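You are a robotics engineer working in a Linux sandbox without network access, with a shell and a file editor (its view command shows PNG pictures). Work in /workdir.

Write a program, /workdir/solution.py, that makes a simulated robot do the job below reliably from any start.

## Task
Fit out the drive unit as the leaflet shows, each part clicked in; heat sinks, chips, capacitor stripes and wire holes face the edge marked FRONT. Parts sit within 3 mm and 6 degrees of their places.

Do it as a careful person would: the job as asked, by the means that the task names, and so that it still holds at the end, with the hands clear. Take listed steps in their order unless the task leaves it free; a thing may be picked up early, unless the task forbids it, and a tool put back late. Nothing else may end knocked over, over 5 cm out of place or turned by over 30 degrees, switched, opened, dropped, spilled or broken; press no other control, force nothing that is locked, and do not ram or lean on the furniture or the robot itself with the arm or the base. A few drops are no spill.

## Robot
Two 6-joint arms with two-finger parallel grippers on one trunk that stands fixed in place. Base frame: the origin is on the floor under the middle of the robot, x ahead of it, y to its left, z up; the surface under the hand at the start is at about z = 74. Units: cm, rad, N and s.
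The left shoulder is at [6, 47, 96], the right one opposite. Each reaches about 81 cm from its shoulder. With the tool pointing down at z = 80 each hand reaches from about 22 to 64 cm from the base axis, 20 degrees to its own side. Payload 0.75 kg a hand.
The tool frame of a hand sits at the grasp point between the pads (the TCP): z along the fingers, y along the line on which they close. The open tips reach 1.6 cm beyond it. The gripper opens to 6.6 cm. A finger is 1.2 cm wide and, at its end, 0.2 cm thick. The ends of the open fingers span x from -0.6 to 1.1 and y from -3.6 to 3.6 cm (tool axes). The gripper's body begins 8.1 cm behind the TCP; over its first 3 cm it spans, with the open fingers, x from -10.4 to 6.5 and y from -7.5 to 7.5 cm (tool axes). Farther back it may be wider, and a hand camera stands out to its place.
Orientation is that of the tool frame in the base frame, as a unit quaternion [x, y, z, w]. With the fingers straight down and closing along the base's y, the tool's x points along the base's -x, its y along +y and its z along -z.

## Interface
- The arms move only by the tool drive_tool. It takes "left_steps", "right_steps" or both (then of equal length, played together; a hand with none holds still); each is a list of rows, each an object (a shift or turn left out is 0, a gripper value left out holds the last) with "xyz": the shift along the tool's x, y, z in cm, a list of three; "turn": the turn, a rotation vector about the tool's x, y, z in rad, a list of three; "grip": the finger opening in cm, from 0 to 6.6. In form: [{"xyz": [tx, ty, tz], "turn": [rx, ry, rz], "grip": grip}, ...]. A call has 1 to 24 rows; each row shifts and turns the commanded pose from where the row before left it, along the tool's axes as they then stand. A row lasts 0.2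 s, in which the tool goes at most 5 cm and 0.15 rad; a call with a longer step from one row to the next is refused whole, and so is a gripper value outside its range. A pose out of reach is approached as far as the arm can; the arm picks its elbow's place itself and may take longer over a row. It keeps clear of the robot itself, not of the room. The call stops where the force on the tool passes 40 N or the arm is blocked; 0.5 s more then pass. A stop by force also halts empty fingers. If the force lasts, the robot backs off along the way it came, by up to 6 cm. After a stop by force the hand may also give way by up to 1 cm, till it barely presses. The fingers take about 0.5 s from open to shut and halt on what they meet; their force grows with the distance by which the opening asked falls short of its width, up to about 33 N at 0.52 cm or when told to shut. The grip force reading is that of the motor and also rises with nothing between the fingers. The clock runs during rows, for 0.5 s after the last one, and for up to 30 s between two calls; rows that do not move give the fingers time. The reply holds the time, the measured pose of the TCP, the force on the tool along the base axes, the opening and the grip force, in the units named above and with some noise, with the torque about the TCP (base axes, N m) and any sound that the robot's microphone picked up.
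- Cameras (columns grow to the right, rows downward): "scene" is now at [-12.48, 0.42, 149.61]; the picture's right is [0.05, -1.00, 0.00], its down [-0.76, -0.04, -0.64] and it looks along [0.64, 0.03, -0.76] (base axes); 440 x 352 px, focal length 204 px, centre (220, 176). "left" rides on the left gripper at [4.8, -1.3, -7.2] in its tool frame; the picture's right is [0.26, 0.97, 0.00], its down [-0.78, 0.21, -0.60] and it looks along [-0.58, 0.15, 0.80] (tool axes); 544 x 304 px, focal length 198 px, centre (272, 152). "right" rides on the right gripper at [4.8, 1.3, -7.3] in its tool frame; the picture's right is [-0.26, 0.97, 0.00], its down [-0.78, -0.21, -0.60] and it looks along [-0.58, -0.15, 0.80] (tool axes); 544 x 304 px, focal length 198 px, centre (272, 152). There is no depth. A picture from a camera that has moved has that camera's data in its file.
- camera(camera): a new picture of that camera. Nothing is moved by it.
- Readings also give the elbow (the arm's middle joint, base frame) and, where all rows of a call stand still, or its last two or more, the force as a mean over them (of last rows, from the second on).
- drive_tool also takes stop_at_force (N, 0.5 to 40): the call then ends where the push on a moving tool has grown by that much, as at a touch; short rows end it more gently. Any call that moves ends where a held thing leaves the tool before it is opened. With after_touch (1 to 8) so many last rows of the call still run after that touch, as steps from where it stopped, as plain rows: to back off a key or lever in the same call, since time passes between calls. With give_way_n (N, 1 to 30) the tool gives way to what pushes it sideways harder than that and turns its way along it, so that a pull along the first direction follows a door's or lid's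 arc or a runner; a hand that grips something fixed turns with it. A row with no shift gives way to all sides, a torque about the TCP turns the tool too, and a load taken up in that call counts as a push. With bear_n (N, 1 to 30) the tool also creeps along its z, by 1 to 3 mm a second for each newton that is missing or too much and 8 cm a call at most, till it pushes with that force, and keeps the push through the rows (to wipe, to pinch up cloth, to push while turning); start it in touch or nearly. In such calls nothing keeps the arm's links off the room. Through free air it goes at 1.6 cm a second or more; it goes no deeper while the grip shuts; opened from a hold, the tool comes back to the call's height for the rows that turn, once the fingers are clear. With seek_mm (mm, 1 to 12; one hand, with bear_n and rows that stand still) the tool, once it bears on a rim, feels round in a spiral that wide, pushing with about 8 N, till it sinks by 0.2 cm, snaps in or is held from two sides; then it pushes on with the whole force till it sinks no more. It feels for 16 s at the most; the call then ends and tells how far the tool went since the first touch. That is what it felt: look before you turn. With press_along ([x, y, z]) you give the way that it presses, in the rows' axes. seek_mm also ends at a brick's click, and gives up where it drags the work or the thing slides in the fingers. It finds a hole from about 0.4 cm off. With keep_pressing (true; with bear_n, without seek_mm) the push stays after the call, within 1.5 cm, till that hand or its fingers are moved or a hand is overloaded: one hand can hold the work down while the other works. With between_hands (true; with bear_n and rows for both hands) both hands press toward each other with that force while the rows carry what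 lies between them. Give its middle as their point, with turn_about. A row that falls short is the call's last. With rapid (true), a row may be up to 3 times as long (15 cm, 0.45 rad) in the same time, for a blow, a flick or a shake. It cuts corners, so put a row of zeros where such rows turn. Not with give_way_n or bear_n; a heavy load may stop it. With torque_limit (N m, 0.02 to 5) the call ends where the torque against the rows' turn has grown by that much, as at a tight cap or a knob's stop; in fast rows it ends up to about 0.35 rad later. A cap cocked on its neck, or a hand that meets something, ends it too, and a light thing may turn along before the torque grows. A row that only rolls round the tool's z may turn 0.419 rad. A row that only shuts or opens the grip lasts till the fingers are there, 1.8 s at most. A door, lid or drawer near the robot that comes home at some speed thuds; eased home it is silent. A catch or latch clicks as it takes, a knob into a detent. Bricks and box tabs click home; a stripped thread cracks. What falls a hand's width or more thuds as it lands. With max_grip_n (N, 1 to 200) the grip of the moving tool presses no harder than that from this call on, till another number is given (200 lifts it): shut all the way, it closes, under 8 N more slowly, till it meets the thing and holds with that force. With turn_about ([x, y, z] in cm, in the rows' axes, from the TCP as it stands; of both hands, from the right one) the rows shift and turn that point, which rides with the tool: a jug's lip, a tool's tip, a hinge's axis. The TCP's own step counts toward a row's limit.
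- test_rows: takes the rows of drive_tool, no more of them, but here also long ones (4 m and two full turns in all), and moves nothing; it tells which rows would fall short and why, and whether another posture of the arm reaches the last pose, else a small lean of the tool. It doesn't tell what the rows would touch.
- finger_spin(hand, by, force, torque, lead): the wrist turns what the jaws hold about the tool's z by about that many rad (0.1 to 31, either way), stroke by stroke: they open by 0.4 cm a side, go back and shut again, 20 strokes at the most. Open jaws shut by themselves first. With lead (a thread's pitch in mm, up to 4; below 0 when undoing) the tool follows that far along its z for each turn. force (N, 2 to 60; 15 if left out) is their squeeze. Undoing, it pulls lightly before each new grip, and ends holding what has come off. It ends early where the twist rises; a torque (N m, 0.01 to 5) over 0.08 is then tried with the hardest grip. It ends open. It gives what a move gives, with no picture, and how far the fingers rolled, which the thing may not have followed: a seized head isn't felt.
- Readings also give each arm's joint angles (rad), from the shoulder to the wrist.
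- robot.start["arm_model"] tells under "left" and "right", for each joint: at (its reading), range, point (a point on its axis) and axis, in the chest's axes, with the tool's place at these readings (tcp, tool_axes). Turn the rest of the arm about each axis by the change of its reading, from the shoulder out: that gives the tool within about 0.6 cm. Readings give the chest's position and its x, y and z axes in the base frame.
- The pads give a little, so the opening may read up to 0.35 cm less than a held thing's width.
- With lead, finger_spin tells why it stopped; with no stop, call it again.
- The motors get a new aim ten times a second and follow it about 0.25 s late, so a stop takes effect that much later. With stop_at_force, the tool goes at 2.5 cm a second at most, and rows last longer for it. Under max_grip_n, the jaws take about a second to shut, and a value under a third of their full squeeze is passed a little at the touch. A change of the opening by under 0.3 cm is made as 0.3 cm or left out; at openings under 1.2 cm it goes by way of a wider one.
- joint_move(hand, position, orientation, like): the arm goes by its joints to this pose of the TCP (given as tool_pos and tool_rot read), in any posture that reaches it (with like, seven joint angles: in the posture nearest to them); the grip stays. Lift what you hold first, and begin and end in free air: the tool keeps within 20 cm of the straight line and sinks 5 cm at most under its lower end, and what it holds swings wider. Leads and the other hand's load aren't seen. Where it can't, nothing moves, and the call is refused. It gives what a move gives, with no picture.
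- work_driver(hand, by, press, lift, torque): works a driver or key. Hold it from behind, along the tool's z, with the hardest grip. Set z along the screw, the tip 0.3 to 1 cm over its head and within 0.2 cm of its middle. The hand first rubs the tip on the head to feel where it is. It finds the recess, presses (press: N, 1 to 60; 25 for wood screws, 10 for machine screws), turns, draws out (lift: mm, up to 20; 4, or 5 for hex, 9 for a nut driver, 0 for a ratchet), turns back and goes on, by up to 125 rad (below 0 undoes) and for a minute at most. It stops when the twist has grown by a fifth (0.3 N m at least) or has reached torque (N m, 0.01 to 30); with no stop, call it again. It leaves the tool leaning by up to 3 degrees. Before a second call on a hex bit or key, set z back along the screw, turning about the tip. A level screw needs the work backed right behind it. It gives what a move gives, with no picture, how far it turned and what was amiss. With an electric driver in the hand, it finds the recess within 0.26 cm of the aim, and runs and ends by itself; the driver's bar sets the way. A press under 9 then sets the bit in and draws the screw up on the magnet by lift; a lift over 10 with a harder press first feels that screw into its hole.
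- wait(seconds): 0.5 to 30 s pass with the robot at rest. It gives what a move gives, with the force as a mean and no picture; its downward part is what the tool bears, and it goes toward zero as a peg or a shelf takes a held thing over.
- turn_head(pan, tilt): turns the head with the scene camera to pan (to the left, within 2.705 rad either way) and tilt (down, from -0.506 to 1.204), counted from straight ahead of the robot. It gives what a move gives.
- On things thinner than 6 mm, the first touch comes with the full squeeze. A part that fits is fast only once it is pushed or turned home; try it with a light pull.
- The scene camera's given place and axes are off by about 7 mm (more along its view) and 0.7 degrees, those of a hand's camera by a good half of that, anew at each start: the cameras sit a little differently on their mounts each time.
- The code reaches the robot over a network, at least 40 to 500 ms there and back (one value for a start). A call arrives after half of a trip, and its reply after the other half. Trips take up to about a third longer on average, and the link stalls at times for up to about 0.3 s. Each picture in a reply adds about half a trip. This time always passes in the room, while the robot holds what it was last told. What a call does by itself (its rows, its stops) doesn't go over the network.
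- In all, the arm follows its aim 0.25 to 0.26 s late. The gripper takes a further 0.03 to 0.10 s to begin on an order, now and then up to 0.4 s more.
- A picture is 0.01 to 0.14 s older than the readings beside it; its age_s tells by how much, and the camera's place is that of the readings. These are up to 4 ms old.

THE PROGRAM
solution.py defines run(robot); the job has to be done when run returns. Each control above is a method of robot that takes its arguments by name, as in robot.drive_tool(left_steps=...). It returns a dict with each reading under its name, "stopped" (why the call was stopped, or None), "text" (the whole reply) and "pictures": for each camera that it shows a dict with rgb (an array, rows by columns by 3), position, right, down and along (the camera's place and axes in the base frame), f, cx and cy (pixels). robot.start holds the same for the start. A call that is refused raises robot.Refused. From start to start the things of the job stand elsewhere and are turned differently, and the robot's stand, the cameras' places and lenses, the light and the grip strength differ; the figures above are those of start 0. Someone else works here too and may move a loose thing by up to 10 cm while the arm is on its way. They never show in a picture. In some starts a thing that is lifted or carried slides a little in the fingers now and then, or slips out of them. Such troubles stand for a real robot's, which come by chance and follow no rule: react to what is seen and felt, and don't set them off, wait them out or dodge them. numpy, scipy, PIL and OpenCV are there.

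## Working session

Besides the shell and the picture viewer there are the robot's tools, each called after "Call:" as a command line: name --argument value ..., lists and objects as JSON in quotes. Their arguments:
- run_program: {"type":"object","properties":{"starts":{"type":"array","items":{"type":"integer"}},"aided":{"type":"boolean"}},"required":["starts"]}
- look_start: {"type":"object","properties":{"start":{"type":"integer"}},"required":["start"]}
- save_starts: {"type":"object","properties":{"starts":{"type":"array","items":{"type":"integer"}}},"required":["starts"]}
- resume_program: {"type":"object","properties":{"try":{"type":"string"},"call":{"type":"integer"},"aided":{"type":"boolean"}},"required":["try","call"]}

Start 0 reads:
time: 0.0
left_tool_pos: [40.35, 10.78, 95.82]
left_tool_rot: [0.002, 1.0, 0.004, -0.005]
left_contact_force: [0.1, 0.9, -0.2]
left_moment: [0.01, 0.02, -0.03]
left_finger_gap: 6.6
left_grip_force: 0.2
left_joint angles: [0.812, 0.532, 0.0, 1.141, 0.002, 1.484, 0.806]
left_elbow: [20.0, 32.19, 118.79]
right_tool_pos: [35.65, -21.86, 101.71]
right_tool_rot: [0.0, 1.0, -0.003, -0.004]
right_contact_force: [0.4, 0.2, 0.5]
right_moment: [0.0, 0.02, 0.01]
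right_finger_gap: 6.6
right_grip_force: 0.0
right_joint angles: [0.703, 0.112, 0.0, 1.576, 0.002, 1.464, 0.702]
right_elbow: [12.98, -41.0, 125.2]
chest position: [-0.01, -0.0, 96.02]
chest axes: [[1.0, -0.0002, 0.0], [0.0002, 1.0, 0.0], [0.0, 0.0, 1.0]]
head pan, tilt: [0.052, 0.871]
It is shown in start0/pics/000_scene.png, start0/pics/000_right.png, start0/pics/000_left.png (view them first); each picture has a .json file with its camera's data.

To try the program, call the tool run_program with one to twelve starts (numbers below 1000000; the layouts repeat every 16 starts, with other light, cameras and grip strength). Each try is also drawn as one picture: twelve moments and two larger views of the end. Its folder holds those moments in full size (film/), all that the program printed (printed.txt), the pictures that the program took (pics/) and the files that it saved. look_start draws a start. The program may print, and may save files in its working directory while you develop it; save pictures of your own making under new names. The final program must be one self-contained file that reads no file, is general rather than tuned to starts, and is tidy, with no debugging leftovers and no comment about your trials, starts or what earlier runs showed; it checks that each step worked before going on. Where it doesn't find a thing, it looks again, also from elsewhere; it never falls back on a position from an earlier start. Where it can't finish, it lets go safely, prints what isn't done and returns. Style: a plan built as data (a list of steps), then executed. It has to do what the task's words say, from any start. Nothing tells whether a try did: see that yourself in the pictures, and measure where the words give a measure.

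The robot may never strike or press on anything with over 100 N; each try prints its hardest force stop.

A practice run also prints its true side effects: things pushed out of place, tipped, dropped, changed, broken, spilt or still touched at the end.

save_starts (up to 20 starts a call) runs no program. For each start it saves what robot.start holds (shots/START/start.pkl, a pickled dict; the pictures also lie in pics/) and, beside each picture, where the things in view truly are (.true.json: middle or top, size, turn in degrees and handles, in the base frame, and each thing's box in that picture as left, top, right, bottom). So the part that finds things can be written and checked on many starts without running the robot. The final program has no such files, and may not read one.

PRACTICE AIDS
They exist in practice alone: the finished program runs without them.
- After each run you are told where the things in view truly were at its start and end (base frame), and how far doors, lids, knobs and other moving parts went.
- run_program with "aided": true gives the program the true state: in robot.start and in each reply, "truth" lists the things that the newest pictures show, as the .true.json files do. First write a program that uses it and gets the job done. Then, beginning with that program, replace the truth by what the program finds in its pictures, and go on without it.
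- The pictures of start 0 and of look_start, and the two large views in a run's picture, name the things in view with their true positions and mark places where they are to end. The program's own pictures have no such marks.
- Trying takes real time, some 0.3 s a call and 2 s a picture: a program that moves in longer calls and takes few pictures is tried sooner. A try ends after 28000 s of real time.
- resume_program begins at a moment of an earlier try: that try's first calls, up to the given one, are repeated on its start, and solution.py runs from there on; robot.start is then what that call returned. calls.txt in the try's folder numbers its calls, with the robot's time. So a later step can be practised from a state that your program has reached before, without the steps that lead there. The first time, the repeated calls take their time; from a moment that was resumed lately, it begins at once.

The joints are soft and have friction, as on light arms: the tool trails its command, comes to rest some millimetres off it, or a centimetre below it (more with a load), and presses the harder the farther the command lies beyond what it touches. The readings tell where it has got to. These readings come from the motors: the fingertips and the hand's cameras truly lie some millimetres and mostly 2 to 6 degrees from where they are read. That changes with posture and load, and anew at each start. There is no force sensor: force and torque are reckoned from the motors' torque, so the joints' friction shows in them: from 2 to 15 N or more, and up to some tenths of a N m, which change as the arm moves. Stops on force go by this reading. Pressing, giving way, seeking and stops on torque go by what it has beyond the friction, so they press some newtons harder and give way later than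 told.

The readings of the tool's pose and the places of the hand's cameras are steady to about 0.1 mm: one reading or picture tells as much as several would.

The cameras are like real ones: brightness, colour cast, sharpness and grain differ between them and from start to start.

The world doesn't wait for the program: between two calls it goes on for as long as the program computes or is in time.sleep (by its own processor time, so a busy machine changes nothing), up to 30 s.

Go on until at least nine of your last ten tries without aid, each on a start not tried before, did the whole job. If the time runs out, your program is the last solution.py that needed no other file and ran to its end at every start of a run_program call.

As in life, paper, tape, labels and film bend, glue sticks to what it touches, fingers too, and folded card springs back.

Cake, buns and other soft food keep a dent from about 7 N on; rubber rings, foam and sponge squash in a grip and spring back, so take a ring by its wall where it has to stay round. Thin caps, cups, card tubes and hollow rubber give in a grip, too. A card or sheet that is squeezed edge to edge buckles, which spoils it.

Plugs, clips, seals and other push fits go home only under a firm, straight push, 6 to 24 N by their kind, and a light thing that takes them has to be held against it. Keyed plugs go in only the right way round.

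```bash
cd /workdir; ls -laR . | head -50; for f in start0/pics/*.json; do echo $f; cat $f; echo; done; nproc; python3 -V
```

```text
.:
total 16
drwxr-xr-x  4 agent agent 4096 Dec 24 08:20 .
drwxr-xr-x 22 root  root  4096 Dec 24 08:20 ..
drwxr-xr-x  2 agent agent 4096 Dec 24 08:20 pics
drwxr-xr-x  3 agent agent 4096 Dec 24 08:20 start0

./pics:
total 8
drwxr-xr-x 2 agent agent 4096 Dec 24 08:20 .
drwxr-xr-x 4 agent agent 4096 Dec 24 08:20 ..

./start0:
total 12
drwxr-xr-x 3 agent agent 4096 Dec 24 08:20 .
drwxr-xr-x 4 agent agent 4096 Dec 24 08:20 ..
drwxr-xr-x 2 agent agent 4096 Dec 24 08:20 pics

./start0/pics:
total 692
drwxr-xr-x 2 agent agent   4096 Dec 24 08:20 .
drwxr-xr-x 3 agent agent   4096 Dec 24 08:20 ..
-rw-r--r-- 1 agent agent    195 Jan  1  1970 000_left.json
-rw-r--r-- 1 agent agent 215489 Jan  1  1970 000_left.png
-rw-r--r-- 1 agent agent    199 Jan  1  1970 000_right.json
-rw-r--r-- 1 agent agent 238057 Jan  1  1970 000_right.png
-rw-r--r-- 1 agent agent    195 Jan  1  1970 000_scene.json
-rw-r--r-- 1 agent agent 225693 Jan  1  1970 000_scene.png
start0/pics/000_left.json
{"position": [35.56, 9.48, 103.21], "right": [-0.2526, 0.9675, 0.0117], "down": [0.7824, 0.1971, 0.5907], "along": [0.5693, 0.1584, -0.8068], "f": 198.5, "cx": 272.0, "cy": 152.0, "age_s": 0.032}
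start0/pics/000_right.json
{"position": [30.99, -20.62, 108.94], "right": [0.2557, 0.9667, -0.0055], "down": [0.7805, -0.2031, 0.5913], "along": [0.5704, -0.1555, -0.8065], "f": 198.5, "cx": 272.0, "cy": 152.0, "age_s": 0.024}
start0/pics/000_scene.json
{"position": [-12.48, 0.42, 149.61], "right": [0.0513, -0.9987, 0.0], "down": [-0.7636, -0.0393, -0.6445], "along": [0.6437, 0.0331, -0.7646], "f": 204.0, "cx": 220.0, "cy": 176.0, "age_s": 0.02}
2
Python 3.13.15
```

View /workdir/start0/pics/000_scene.png

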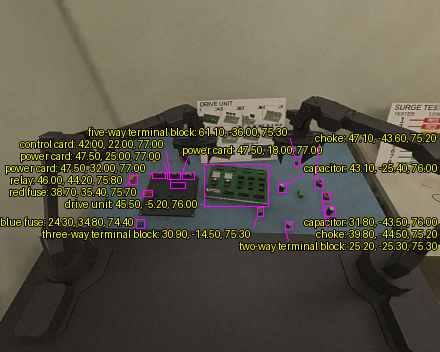

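View /workdir/start0/pics/000_right.png

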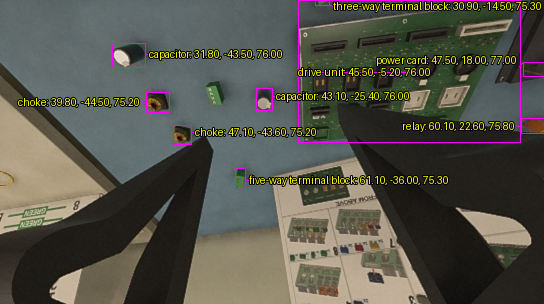

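View /workdir/start0/pics/000_left.png

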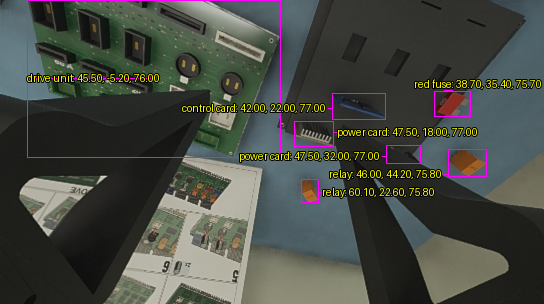

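Call:
save_starts --starts '[0,1,2,3,4,5,6,7,8,9,10,11,12,13,14,15]'

```text
shots/0: start.pkl, pics/000_scene.true.json, pics/000_right.true.json, pics/000_left.true.json
shots/1: start.pkl, pics/000_scene.true.json, pics/000_right.true.json, pics/000_left.true.json
shots/2: start.pkl, pics/000_scene.true.json, pics/000_right.true.json, pics/000_left.true.json
shots/3: start.pkl, pics/000_scene.true.json, pics/000_right.true.json, pics/000_left.true.json
shots/4: start.pkl, pics/000_scene.true.json, pics/000_right.true.json, pics/000_left.true.json
shots/5: start.pkl, pics/000_scene.true.json, pics/000_right.true.json, pics/000_left.true.json
shots/6: start.pkl, pics/000_scene.true.json, pics/000_right.true.json, pics/000_left.true.json
shots/7: start.pkl, pics/000_scene.true.json, pics/000_right.true.json, pics/000_left.true.json
shots/8: start.pkl, pics/000_scene.true.json, pics/000_right.true.json, pics/000_left.true.json
shots/9: start.pkl, pics/000_scene.true.json, pics/000_right.true.json, pics/000_left.true.json
shots/10: start.pkl, pics/000_scene.true.json, pics/000_right.true.json, pics/000_left.true.json
shots/11: start.pkl, pics/000_scene.true.json, pics/000_right.true.json, pics/000_left.true.json
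shots/12: start.pkl, pics/000_scene.true.json, pics/000_right.true.json, pics/000_left.true.json
shots/13: start.pkl, pics/000_scene.true.json, pics/000_right.true.json, pics/000_left.true.json
shots/14: start.pkl, pics/000_scene.true.json, pics/000_right.true.json, pics/000_left.true.json
shots/15: start.pkl, pics/000_scene.true.json, pics/000_right.true.json, pics/000_left.true.json
```

Call:
look_start --start 0

```text
time: 0.0
left_tool_pos: [40.35, 10.78, 95.82]
left_tool_rot: [0.002, 1.0, 0.004, -0.005]
left_contact_force: [0.1, 0.9, -0.2]
left_moment: [0.01, 0.02, -0.03]
left_finger_gap: 6.6
left_grip_force: 0.2
left_joint angles: [0.812, 0.532, 0.0, 1.141, 0.002, 1.484, 0.806]
left_elbow: [20.0, 32.19, 118.79]
right_tool_pos: [35.65, -21.86, 101.71]
right_tool_rot: [0.0, 1.0, -0.003, -0.004]
right_contact_force: [0.4, 0.2, 0.5]
right_moment: [0.0, 0.02, 0.01]
right_finger_gap: 6.6
right_grip_force: 0.0
right_joint angles: [0.703, 0.112, 0.0, 1.576, 0.002, 1.464, 0.702]
right_elbow: [12.98, -41.0, 125.2]
chest position: [-0.01, -0.0, 96.02]
chest axes: [[1.0, -0.0002, 0.0], [0.0002, 1.0, 0.0], [0.0, 0.0, 1.0]]
head pan, tilt: [0.052, 0.871]
pictures: runs/002_start0/pics/000_scene.png, runs/002_start0/pics/000_right.png, runs/002_start0/pics/000_left.png
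```

```bash
cd /workdir; ls -R shots/0 runs; cat shots/0/pics/000_scene.true.json; python3 -c "
import pickle
d=pickle.load(open('shots/0/start.pkl','rb'))
for k,v in d.items():
    if k!='pictures': print(k, repr(v))
print({k:{a:(b if a!='rgb' else b.shape) for a,b in v.items()} for k,v in d['pictures'].items()})
"; pip list 2>/dev/null; free -g; which gcc g++ cc
```

```text
runs:
002_start0

runs/002_start0:
pics

runs/002_start0/pics:
000_left.json
000_left.png
000_right.json
000_right.png
000_scene.json
000_scene.png

shots/0:
pics
start.pkl

shots/0/pics:
000_left.json
000_left.png
000_left.true.json
000_right.json
000_right.png
000_right.true.json
000_scene.json
000_scene.png
000_scene.true.json
{"time_s": 0.0, "things": [{"name": "drive unit", "centre": [45.5, -5.2, 76.0], "size": [28.0, 19.4, 3.9], "yaw": 83.0, "tilt": 0, "foot_top_z": [74.0, 77.9], "box": [204, 164, 268, 206]}, {"name": "power card", "centre": [47.5, 32.0, 77.0], "size": [5.4, 1.2, 5.2], "yaw": -90.0, "tilt": 2, "foot_top_z": [74.4, 79.6], "box": [152, 172, 165, 178]}, {"name": "power card", "centre": [47.5, 25.0, 77.0], "size": [5.4, 1.2, 5.2], "yaw": -90.0, "tilt": 2, "foot_top_z": [74.4, 79.6], "box": [167, 172, 180, 179]}, {"name": "power card", "centre": [47.5, 18.0, 77.0], "size": [5.4, 1.2, 5.2], "yaw": -90.0, "tilt": 2, "foot_top_z": [74.4, 79.6], "box": [182, 172, 194, 179]}, {"name": "control card", "centre": [42.0, 22.0, 77.0], "size": [6.2, 0.5, 5.2], "yaw": -90.0, "tilt": 1, "foot_top_z": [74.4, 79.6], "box": [170, 182, 185, 188]}, {"name": "relay", "centre": [60.1, 22.6, 75.8], "size": [1.8, 2.8, 3.6], "yaw": -44.0, "tilt": 0, "foot_top_z": [74.0, 77.6]}, {"name": "relay", "centre": [46.0, 44.2, 75.8], "size": [1.8, 2.8, 3.6], "yaw": 81.0, "tilt": 0, "foot_top_z": [74.0, 77.6], "box":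 [129, 175, 137, 184]}, {"name": "capacitor", "centre": [43.1, -25.4, 76.0], "size": [2.5, 2.5, 4.0], "yaw": 152.0, "tilt": 0, "foot_top_z": [74.0, 78.0], "box": [278, 183, 286, 192]}, {"name": "capacitor", "centre": [31.8, -43.5, 76.0], "size": [2.5, 2.5, 4.0], "yaw": 93.0, "tilt": 0, "foot_top_z": [74.0, 78.0], "box": [325, 206, 335, 216]}, {"name": "choke", "centre": [39.8, -44.5, 75.2], "size": [2.8, 2.8, 2.4], "yaw": 73.0, "tilt": 0, "foot_top_z": [74.0, 76.4], "box": [322, 192, 330, 201]}, {"name": "choke", "centre": [47.1, -43.6, 75.2], "size": [2.8, 2.8, 2.4], "yaw": 61.0, "tilt": 0, "foot_top_z": [74.0, 76.4], "box": [315, 179, 323, 188]}, {"name": "blue fuse", "centre": [24.3, 34.8, 74.4], "size": [2.9, 0.9, 3.3], "yaw": -80.0, "tilt": 90, "foot_top_z": [74.0, 74.9], "box": [136, 219, 144, 228]}, {"name": "red fuse", "centre": [38.7, 35.4, 75.7], "size": [2.9, 0.9, 3.3], "yaw": 0.0, "tilt": 90, "foot_top_z": [75.3, 76.2], "box": [143, 190, 152, 196]}, {"name": "three-way terminal block", "centre": [30.9, -14.5, 75.3], "size": [2.5, 1.8, 2.6], "yaw": -171.0, "tilt": 0, "foot_top_z": [74.0, 76.6], "box": [257, 207, 263, 216]}, {"name": "five-way terminal block", "centre": [61.1, -36.0, 75.3], "size": [4.0, 1.8, 2.6], "yaw": 155.0, "tilt": 0, "foot_top_z": [74.0, 76.6], "box": [294, 156, 300, 166]}, {"name": "two-way terminal block", "centre": [25.2, -25.3, 75.3], "size": [1.7, 1.8, 2.6], "yaw": 149.0, "tilt": 0, "foot_top_z": [74.0, 76.6], "box": [285, 221, 292, 229]}]}stopped None
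text 'time: 0.0\nleft_tool_pos: [40.35, 10.78, 95.82]\nleft_tool_rot: [0.002, 1.0, 0.004, -0.005]\nleft_contact_force: [0.1, 0.9, -0.2]\nleft_moment: [0.01, 0.02, -0.03]\nleft_finger_gap: 6.6\nleft_grip_force: 0.2\nleft_joint angles: [0.812, 0.532, 0.0, 1.141, 0.002, 1.484, 0.806]\nleft_elbow: [20.0, 32.19, 118.79]\nright_tool_pos: [35.65, -21.86, 101.71]\nright_tool_rot: [0.0, 1.0, -0.003, -0.004]\nright_contact_force: [0.4, 0.2, 0.5]\nright_moment: [0.0, 0.02, 0.01]\nright_finger_gap: 6.6\nright_grip_force: 0.0\nright_joint angles: [0.703, 0.112, 0.0, 1.576, 0.002, 1.464, 0.702]\nright_elbow: [12.98, -41.0, 125.2]\nchest position: [-0.01, -0.0, 96.02]\nchest axes: [[1.0, -0.0002, 0.0], [0.0002, 1.0, 0.0], [0.0, 0.0, 1.0]]\nhead pan, tilt: [0.052, 0.871]'
time 0.0
left_tool_pos [40.35, 10.78, 95.82]
left_tool_rot [0.002, 1.0, 0.004, -0.005]
left_contact_force [0.1, 0.9, -0.2]
left_moment [0.01, 0.02, -0.03]
left_finger_gap 6.6
left_grip_force 0.2
left_joint angles [0.812, 0.532, 0.0, 1.141, 0.002, 1.484, 0.806]
left_elbow [20.0, 32.19, 118.79]
right_tool_pos [35.65, -21.86, 101.71]
right_tool_rot [0.0, 1.0, -0.003, -0.004]
right_contact_force [0.4, 0.2, 0.5]
right_moment [0.0, 0.02, 0.01]
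right_finger_gap 6.6
right_grip_force 0.0
right_joint angles [0.703, 0.112, 0.0, 1.576, 0.002, 1.464, 0.702]
right_elbow [12.98, -41.0, 125.2]
chest position [-0.01, -0.0, 96.02]
chest axes [[1.0, -0.0002, 0.0], [0.0002, 1.0, 0.0], [0.0, 0.0, 1.0]]
head pan, tilt [0.052, 0.871]
arm_model {'left': {'at': [0.81123, 0.53163, 0.0, 1.14092, 0.00192, 1.48283, 0.80704], 'range': [[-3.05433, 3.05433], [-1.81514, 1.22173], [0.0, 0.0], [0.03491, 3.10669], [-3.05433, 3.05433], [-1.8326, 2.19911], [-3.05433, 3.05433]], 'point': [[6.0, 47.0, -4.81], [6.0, 47.0, 0.0], [6.0, 47.0, 0.0], [20.01, 32.25, 22.84], [33.71, 17.82, 20.81], [40.56, 10.61, 19.79], [40.44, 10.7, 9.32]], 'axis': [[0.0, 0.0, -1.0], [0.7252, 0.6886, 0.0], [0.0, 0.0, 0.0], [0.7252, 0.6886, 0.0], [-0.685, 0.7214, 0.1016], [0.725, 0.6887, -0.0019], [0.0108, -0.0087, 0.9999]], 'slides': [False, False, False, False, False, False, False], 'tcp': [40.35, 10.78, -0.18], 'tool_axes': [[-0.9999, 0.0033, 0.0101], [0.0033, 1.0, 0.0086], [-0.01, 0.0087, -0.9999]]}, 'right': {'at': [0.7025, 0.11118, 0.0, 1.57551, 0.00192, 1.46451, 0.70145], 'range': [[-3.05433, 3.05433], [-1.81514, 1.22173], [0.0, 0.0], [0.03491, 3.10669], [-3.05433, 3.05433], [-1.8326, 2.19911], [-3.05433, 3.05433]], 'point': [[6.0, -47.0, -4.8], [6.0, -47.0, 0.0], [6.0, -47.0, 0.0], [13.06, -41.03, 29.15], [28.22, -28.19, 26.84], [35.8, -21.77, 25.69], [35.71, -21.82, 15.21]], 'axis': [[0.0, 0.0, 1.0], [-0.6462, 0.7632, 0.0], [0.0, 0.0, 0.0], [-0.6462, 0.7632, 0.0], [0.7581, 0.6418, -0.1156], [-0.646, 0.7634, 0.002], [-0.0086, -0.0047, -1.0]], 'slides': [False, False, False, False, False, False, False], 'tcp': [35.63, -21.86, 5.71], 'tool_axes': [[-1.0, -0.0001, 0.0078], [-0.0001, 1.0, -0.0047], [-0.0078, -0.0047, -1.0]]}}
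{'scene': {'position': array([-12.48,   0.42, 149.61]), 'right': array([ 0.0513, -0.9987,  0.    ]), 'down': array([-0.7636, -0.0393, -0.6445]), 'along': array([ 0.6437,  0.0331, -0.7646]), 'f': 204.0, 'cx': 220.0, 'cy': 176.0, 'age_s': 0.02, 'rgb': (352, 440, 3)}, 'right': {'position': array([ 30.99, -20.62, 108.94]), 'right': array([ 0.2557,  0.9667, -0.0055]), 'down': array([ 0.7805, -0.2031,  0.5913]), 'along': array([ 0.5704, -0.1555, -0.8065]), 'f': 198.5, 'cx': 272.0, 'cy': 152.0, 'age_s': 0.024, 'rgb': (304, 544, 3)}, 'left': {'position': array([ 35.56,   9.48, 103.21]), 'right': array([-0.2526,  0.9675,  0.0117]), 'down': array([0.7824, 0.1971, 0.5907]), 'along': array([ 0.5693,  0.1584, -0.8068]), 'f': 198.5, 'cx': 272.0, 'cy': 152.0, 'age_s': 0.032, 'rgb': (304, 544, 3)}}
               total        used        free      shared  buff/cache   available
Mem:               3           0           3           0           0           3
Swap:              0           0           0which: no gcc in (/usr/local/sbin:/usr/local/bin:/usr/sbin:/usr/bin:/sbin:/bin)
which: no g++ in (/usr/local/sbin:/usr/local/bin:/usr/sbin:/usr/bin:/sbin:/bin)
which: no cc in (/usr/local/sbin:/usr/local/bin:/usr/sbin:/usr/bin:/sbin:/bin)
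```

```bash
cd /workdir; mkdir -p tmp; cat > tmp/mont.py <<'E'
import sys
from PIL import Image
def mont(files, out, cols=2, scale=1, crop=None):
    ims=[Image.open(f).convert('RGB') if isinstance(f,str) else Image.fromarray(f) for f in files]
    if crop: ims=[i.crop(crop) for i in ims]
    ims=[i.resize((int(i.width*scale),int(i.height*scale)),Image.BICUBIC) for i in ims]
    w=max(i.width for i in ims);h=max(i.height for i in ims)
    rows=(len(ims)+cols-1)//cols
    M=Image.new('RGB',(w*cols,h*rows))
    for k,i in enumerate(ims): M.paste(i,(k%cols*w,k//cols*h))
    M.save(out)
E
python3 -c "
import sys; sys.path.insert(0,'tmp')
from mont import *
mont([f'shots/{i}/pics/000_scene.png' for i in range(0,6)],'tmp/a.png',2,2.5,(50,80,390,260))
mont([f'shots/{i}/pics/000_scene.png' for i in range(6,12)],'tmp/b.png',2,2.5,(50,80,390,260))
mont([f'shots/{i}/pics/000_scene.png' for i in range(12,16)],'tmp/c.png',2,2.5,(50,80,390,260))
import json
for i in range(16):
    T={}
    for c in ['scene','left','right']:
        for t in json.load(open(f'shots/{i}/pics/000_{c}.true.json'))['things']:
            T[(t['name'],tuple(t['centre']))]=t
    print(i,len(T),'; '.join(f\"{t['name'][:9]} {t['centre'][0]:.0f},{t['centre'][1]:.0f},{t['foot_top_z'][0]} y{t['yaw']:.0f}\" for t in T.values()))
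"; python3 -c "
import numpy,scipy,cv2,PIL;print(numpy.__version__,scipy.__version__,cv2.__version__,PIL.__version__)"; python3 -c "help('modules')" 2>/dev/null | tr -s ' \n' ' ' | grep -o -i -E "matplotlib|sklearn|torch|numba|mujoco|skimage"
```

```text
0 16 drive uni 46,-5,74.0 y83; power car 48,32,74.4 y-90; power car 48,25,74.4 y-90; power car 48,18,74.4 y-90; control c 42,22,74.4 y-90; relay 60,23,74.0 y-44; relay 46,44,74.0 y81; capacitor 43,-25,74.0 y152; capacitor 32,-44,74.0 y93; choke 40,-44,74.0 y73; choke 47,-44,74.0 y61; blue fuse 24,35,74.0 y-80; red fuse 39,35,75.3 y0; three-way 31,-14,74.0 y-171; five-way  61,-36,74.0 y155; two-way t 25,-25,74.0 y149
1 16 drive uni 43,-3,74.0 y3; power car 48,32,74.4 y-90; power car 48,25,74.4 y-90; power car 48,18,74.4 y-90; control c 42,22,74.4 y-90; relay 57,21,74.0 y76; relay 24,-2,74.0 y-76; relay 60,16,74.0 y-83; capacitor 55,-20,74.0 y-159; capacitor 55,-30,74.0 y100; choke 28,-17,74.0 y44; choke 28,-33,74.0 y169; blue fuse 53,16,74.0 y99; red fuse 24,43,74.0 y-87; yellow fu 40,12,74.0 y2; three-way 33,-32,74.0 y-137
2 16 drive uni 49,-5,74.0 y-90; power car 58,32,74.4 y-90; power car 58,25,74.4 y-90; power car 58,18,74.4 y-90; control c 52,22,74.4 y-90; relay 71,17,74.0 y91; relay 76,29,74.0 y-70; relay 36,14,74.0 y-175; capacitor 59,-22,74.0 y-161; capacitor 49,-24,74.0 y-56; choke 48,-38,74.0 y-149; choke 58,-36,74.0 y-146; blue fuse 32,31,74.0 y59; red fuse 30,3,74.0 y102; yellow fu 48,43,74.0 y-34; three-way 64,-19,74.0 y-162
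3 16 drive uni 48,2,74.0 y-4; power car 58,32,74.4 y-90; power car 58,25,74.4 y-90; power car 58,18,74.4 y-90; control c 52,22,74.4 y-90; relay 67,39,74.0 y-154; relay 56,39,74.0 y141; relay 49,-12,74.0 y28; capacitor 48,-22,74.0 y-79; capacitor 65,-28,74.0 y-121; choke 38,-33,74.0 y-49; choke 48,-35,74.0 y28; blue fuse 32,22,74.0 y124; red fuse 62,20,74.0 y-142; yellow fu 75,31,74.0 y-31; three-way 54,-18,74.0 y42
4 16 drive uni 48,-8,74.0 y-87; power car 58,32,74.4 y-90; power car 58,25,74.4 y-90; power car 58,18,74.4 y-90; control c 52,22,74.4 y-90; relay 33,18,74.0 y2; relay 46,44,74.0 y42; relay 65,22,74.0 y-167; capacitor 52,-31,74.0 y36; capacitor 57,-27,74.0 y-85; choke 62,-44,74.0 y144; blue fuse 32,-2,74.0 y109; red fuse 55,12,74.0 y65; three-way 72,-28,74.0 y-156; five-way  41,-34,74.0 y-46; four-way  50,-36,74.0 y168
5 16 drive uni 45,-5,74.0 y-90; power car 52,32,74.4 y-90; power car 52,25,74.4 y-90; power car 52,18,74.4 y-90; control c 47,22,74.4 y-90; relay 60,12,74.0 y99; relay 61,-8,74.0 y100; relay 38,11,74.0 y1; capacitor 49,-25,74.0 y-153; capacitor 45,-44,74.0 y-95; choke 27,-6,74.0 y-158; choke 42,-27,74.0 y94; blue fuse 59,22,74.0 y-7; red fuse 49,44,74.0 y-48; yellow fu 66,26,74.0 y-20; three-way 53,-33,74.0 y142
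6 16 drive uni 51,-3,74.0 y-165; power car 58,32,74.4 y-90; power car 58,25,74.4 y-90; power car 58,18,74.4 y-90; control c 52,22,74.4 y-90; relay 36,34,74.0 y-149; relay 62,34,74.0 y-131; relay 51,39,74.0 y-107; capacitor 56,-30,74.0 y-76; capacitor 48,-38,74.0 y-96; choke 38,-21,74.0 y52; choke 72,-31,74.0 y-82; blue fuse 29,20,74.0 y-156; red fuse 71,25,74.0 y84; yellow fu 66,16,74.0 y-75; three-way 40,-28,74.0 y-131
7 16 drive uni 30,-4,74.0 y-89; power car 42,32,74.4 y-90; power car 42,25,74.4 y-90; power car 42,18,74.4 y-90; control c 37,22,74.4 y-90; relay 58,30,74.0 y146; relay 52,13,74.0 y-78; relay 34,39,74.0 y112; capacitor 37,-23,74.0 y173; capacitor 40,-34,74.0 y142; choke 46,-30,74.0 y112; choke 46,-5,74.0 y63; blue fuse 36,45,74.0 y102; red fuse 50,25,74.0 y-114; yellow fu 28,13,74.0 y-83; three-way 43,-24,74.0 y179
8 16 drive uni 48,-10,74.0 y2; power car 52,32,74.4 y-90; power car 52,25,74.4 y-90; power car 52,18,74.4 y-90; control c 47,22,74.4 y-90; relay 60,9,74.0 y55; relay 68,32,74.0 y-20; relay 60,15,74.0 y-163; capacitor 52,-29,74.0 y-139; capacitor 44,-32,74.0 y-93; choke 40,-24,74.0 y55; choke 68,-34,74.0 y156; blue fuse 42,6,74.0 y-161; red fuse 26,16,74.0 y-142; yellow fu 51,6,74.0 y-71; three-way 26,-9,74.0 y123
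9 16 drive uni 54,0,74.0 y-89; power car 52,37,74.4 y-90; power car 52,30,74.4 y-90; power car 52,23,74.4 y-90; control c 47,27,74.4 y-90; relay 69,40,74.0 y172; relay 36,12,74.0 y-173; relay 44,18,74.4 y102; capacitor 34,-13,74.0 y-45; capacitor 57,-19,74.0 y-69; choke 57,-23,74.0 y2; choke 27,-4,74.0 y-1; blue fuse 27,10,74.0 y130; red fuse 57,25,74.0 y0; yellow fu 35,2,74.0 y129; three-way 30,-39,74.0 y-114
10 16 drive uni 43,-5,74.0 y-108; power car 58,32,74.4 y-90; power car 58,25,74.4 y-90; power car 58,18,74.4 y-90; control c 52,22,74.4 y-90; relay 34,42,74.0 y84; relay 64,24,74.0 y78; relay 61,9,74.0 y-180; capacitor 67,-23,74.0 y110; capacitor 45,-36,74.0 y76; choke 60,-27,74.0 y56; choke 68,-31,74.0 y43; blue fuse 30,32,74.0 y-130; red fuse 32,16,74.0 y-52; yellow fu 65,32,74.0 y157; three-way 67,-15,74.0 y-180
11 16 drive uni 46,-0,74.0 y37; power car 52,37,74.4 y-90; power car 52,30,74.4 y-90; power car 52,23,74.4 y-90; control c 47,27,74.4 y-90; relay 58,20,74.0 y-65; relay 63,36,74.0 y117; relay 26,30,74.0 y29; capacitor 42,-23,74.0 y176; capacitor 50,-29,74.0 y-156; choke 54,-22,74.0 y-72; choke 36,-21,74.0 y47; blue fuse 36,51,74.0 y146; red fuse 57,29,74.0 y90; yellow fu 55,47,74.0 y-32; three-way 31,-32,74.0 y-121
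12 16 drive uni 44,-5,74.0 y-90; power car 52,32,74.4 y-90; power car 52,25,74.4 y-90; power car 52,18,74.4 y-90; control c 47,22,74.4 y-90; relay 47,39,74.0 y-159; relay 31,26,74.0 y123; relay 58,-1,74.0 y21; capacitor 35,-25,74.0 y11; capacitor 44,-36,74.0 y-5; choke 63,-28,74.0 y24; choke 57,-36,74.0 y-25; red fuse 60,33,74.0 y24; yellow fu 30,8,74.0 y159; three-way 63,-36,74.0 y101; five-way  42,-25,74.0 y3
13 16 drive uni 51,-1,74.0 y-88; power car 58,37,74.4 y-90; power car 58,30,74.4 y-90; power car 58,23,74.4 y-90; control c 52,27,74.4 y-90; relay 64,39,74.0 y-55; relay 45,15,74.0 y149; relay 36,12,74.0 y-170; capacitor 52,-20,74.0 y113; capacitor 56,-29,74.0 y-40; choke 39,-19,74.0 y109; choke 47,-26,74.0 y-67; blue fuse 32,44,74.0 y154; red fuse 35,30,74.0 y-175; yellow fu 30,23,74.0 y41; three-way 63,-38,74.0 y-97
14 16 drive uni 50,-4,74.0 y-85; power car 58,32,74.4 y-90; power car 58,25,74.4 y-90; power car 58,18,74.4 y-90; control c 52,22,74.4 y-90; relay 34,40,74.0 y94; relay 68,25,74.0 y-105; relay 36,22,74.0 y-141; capacitor 46,-24,74.0 y159; capacitor 59,-29,74.0 y-45; choke 65,-16,74.0 y138; choke 42,-36,74.0 y-21; blue fuse 43,43,74.0 y-117; red fuse 66,32,74.0 y-6; yellow fu 49,35,75.3 y4; three-way 54,-39,74.0 y24
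15 16 drive uni 39,-5,74.0 y-90; power car 48,32,74.4 y-90; power car 48,25,74.4 y-90; power car 48,18,74.4 y-90; control c 42,22,74.4 y-90; relay 54,11,74.0 y-36; relay 45,46,74.0 y-34; relay 28,12,74.0 y-136; capacitor 54,-22,74.0 y103; capacitor 30,-35,74.0 y-83; choke 41,-50,74.0 y-139; choke 56,-31,74.0 y-18; blue fuse 55,6,74.0 y94; red fuse 47,38,73.9 y71; yellow fu 26,1,74.0 y-142; five-way  56,-14,74.0 y-62
2.3.5 1.16.1 4.12.0 12.3.0
mujoco
```

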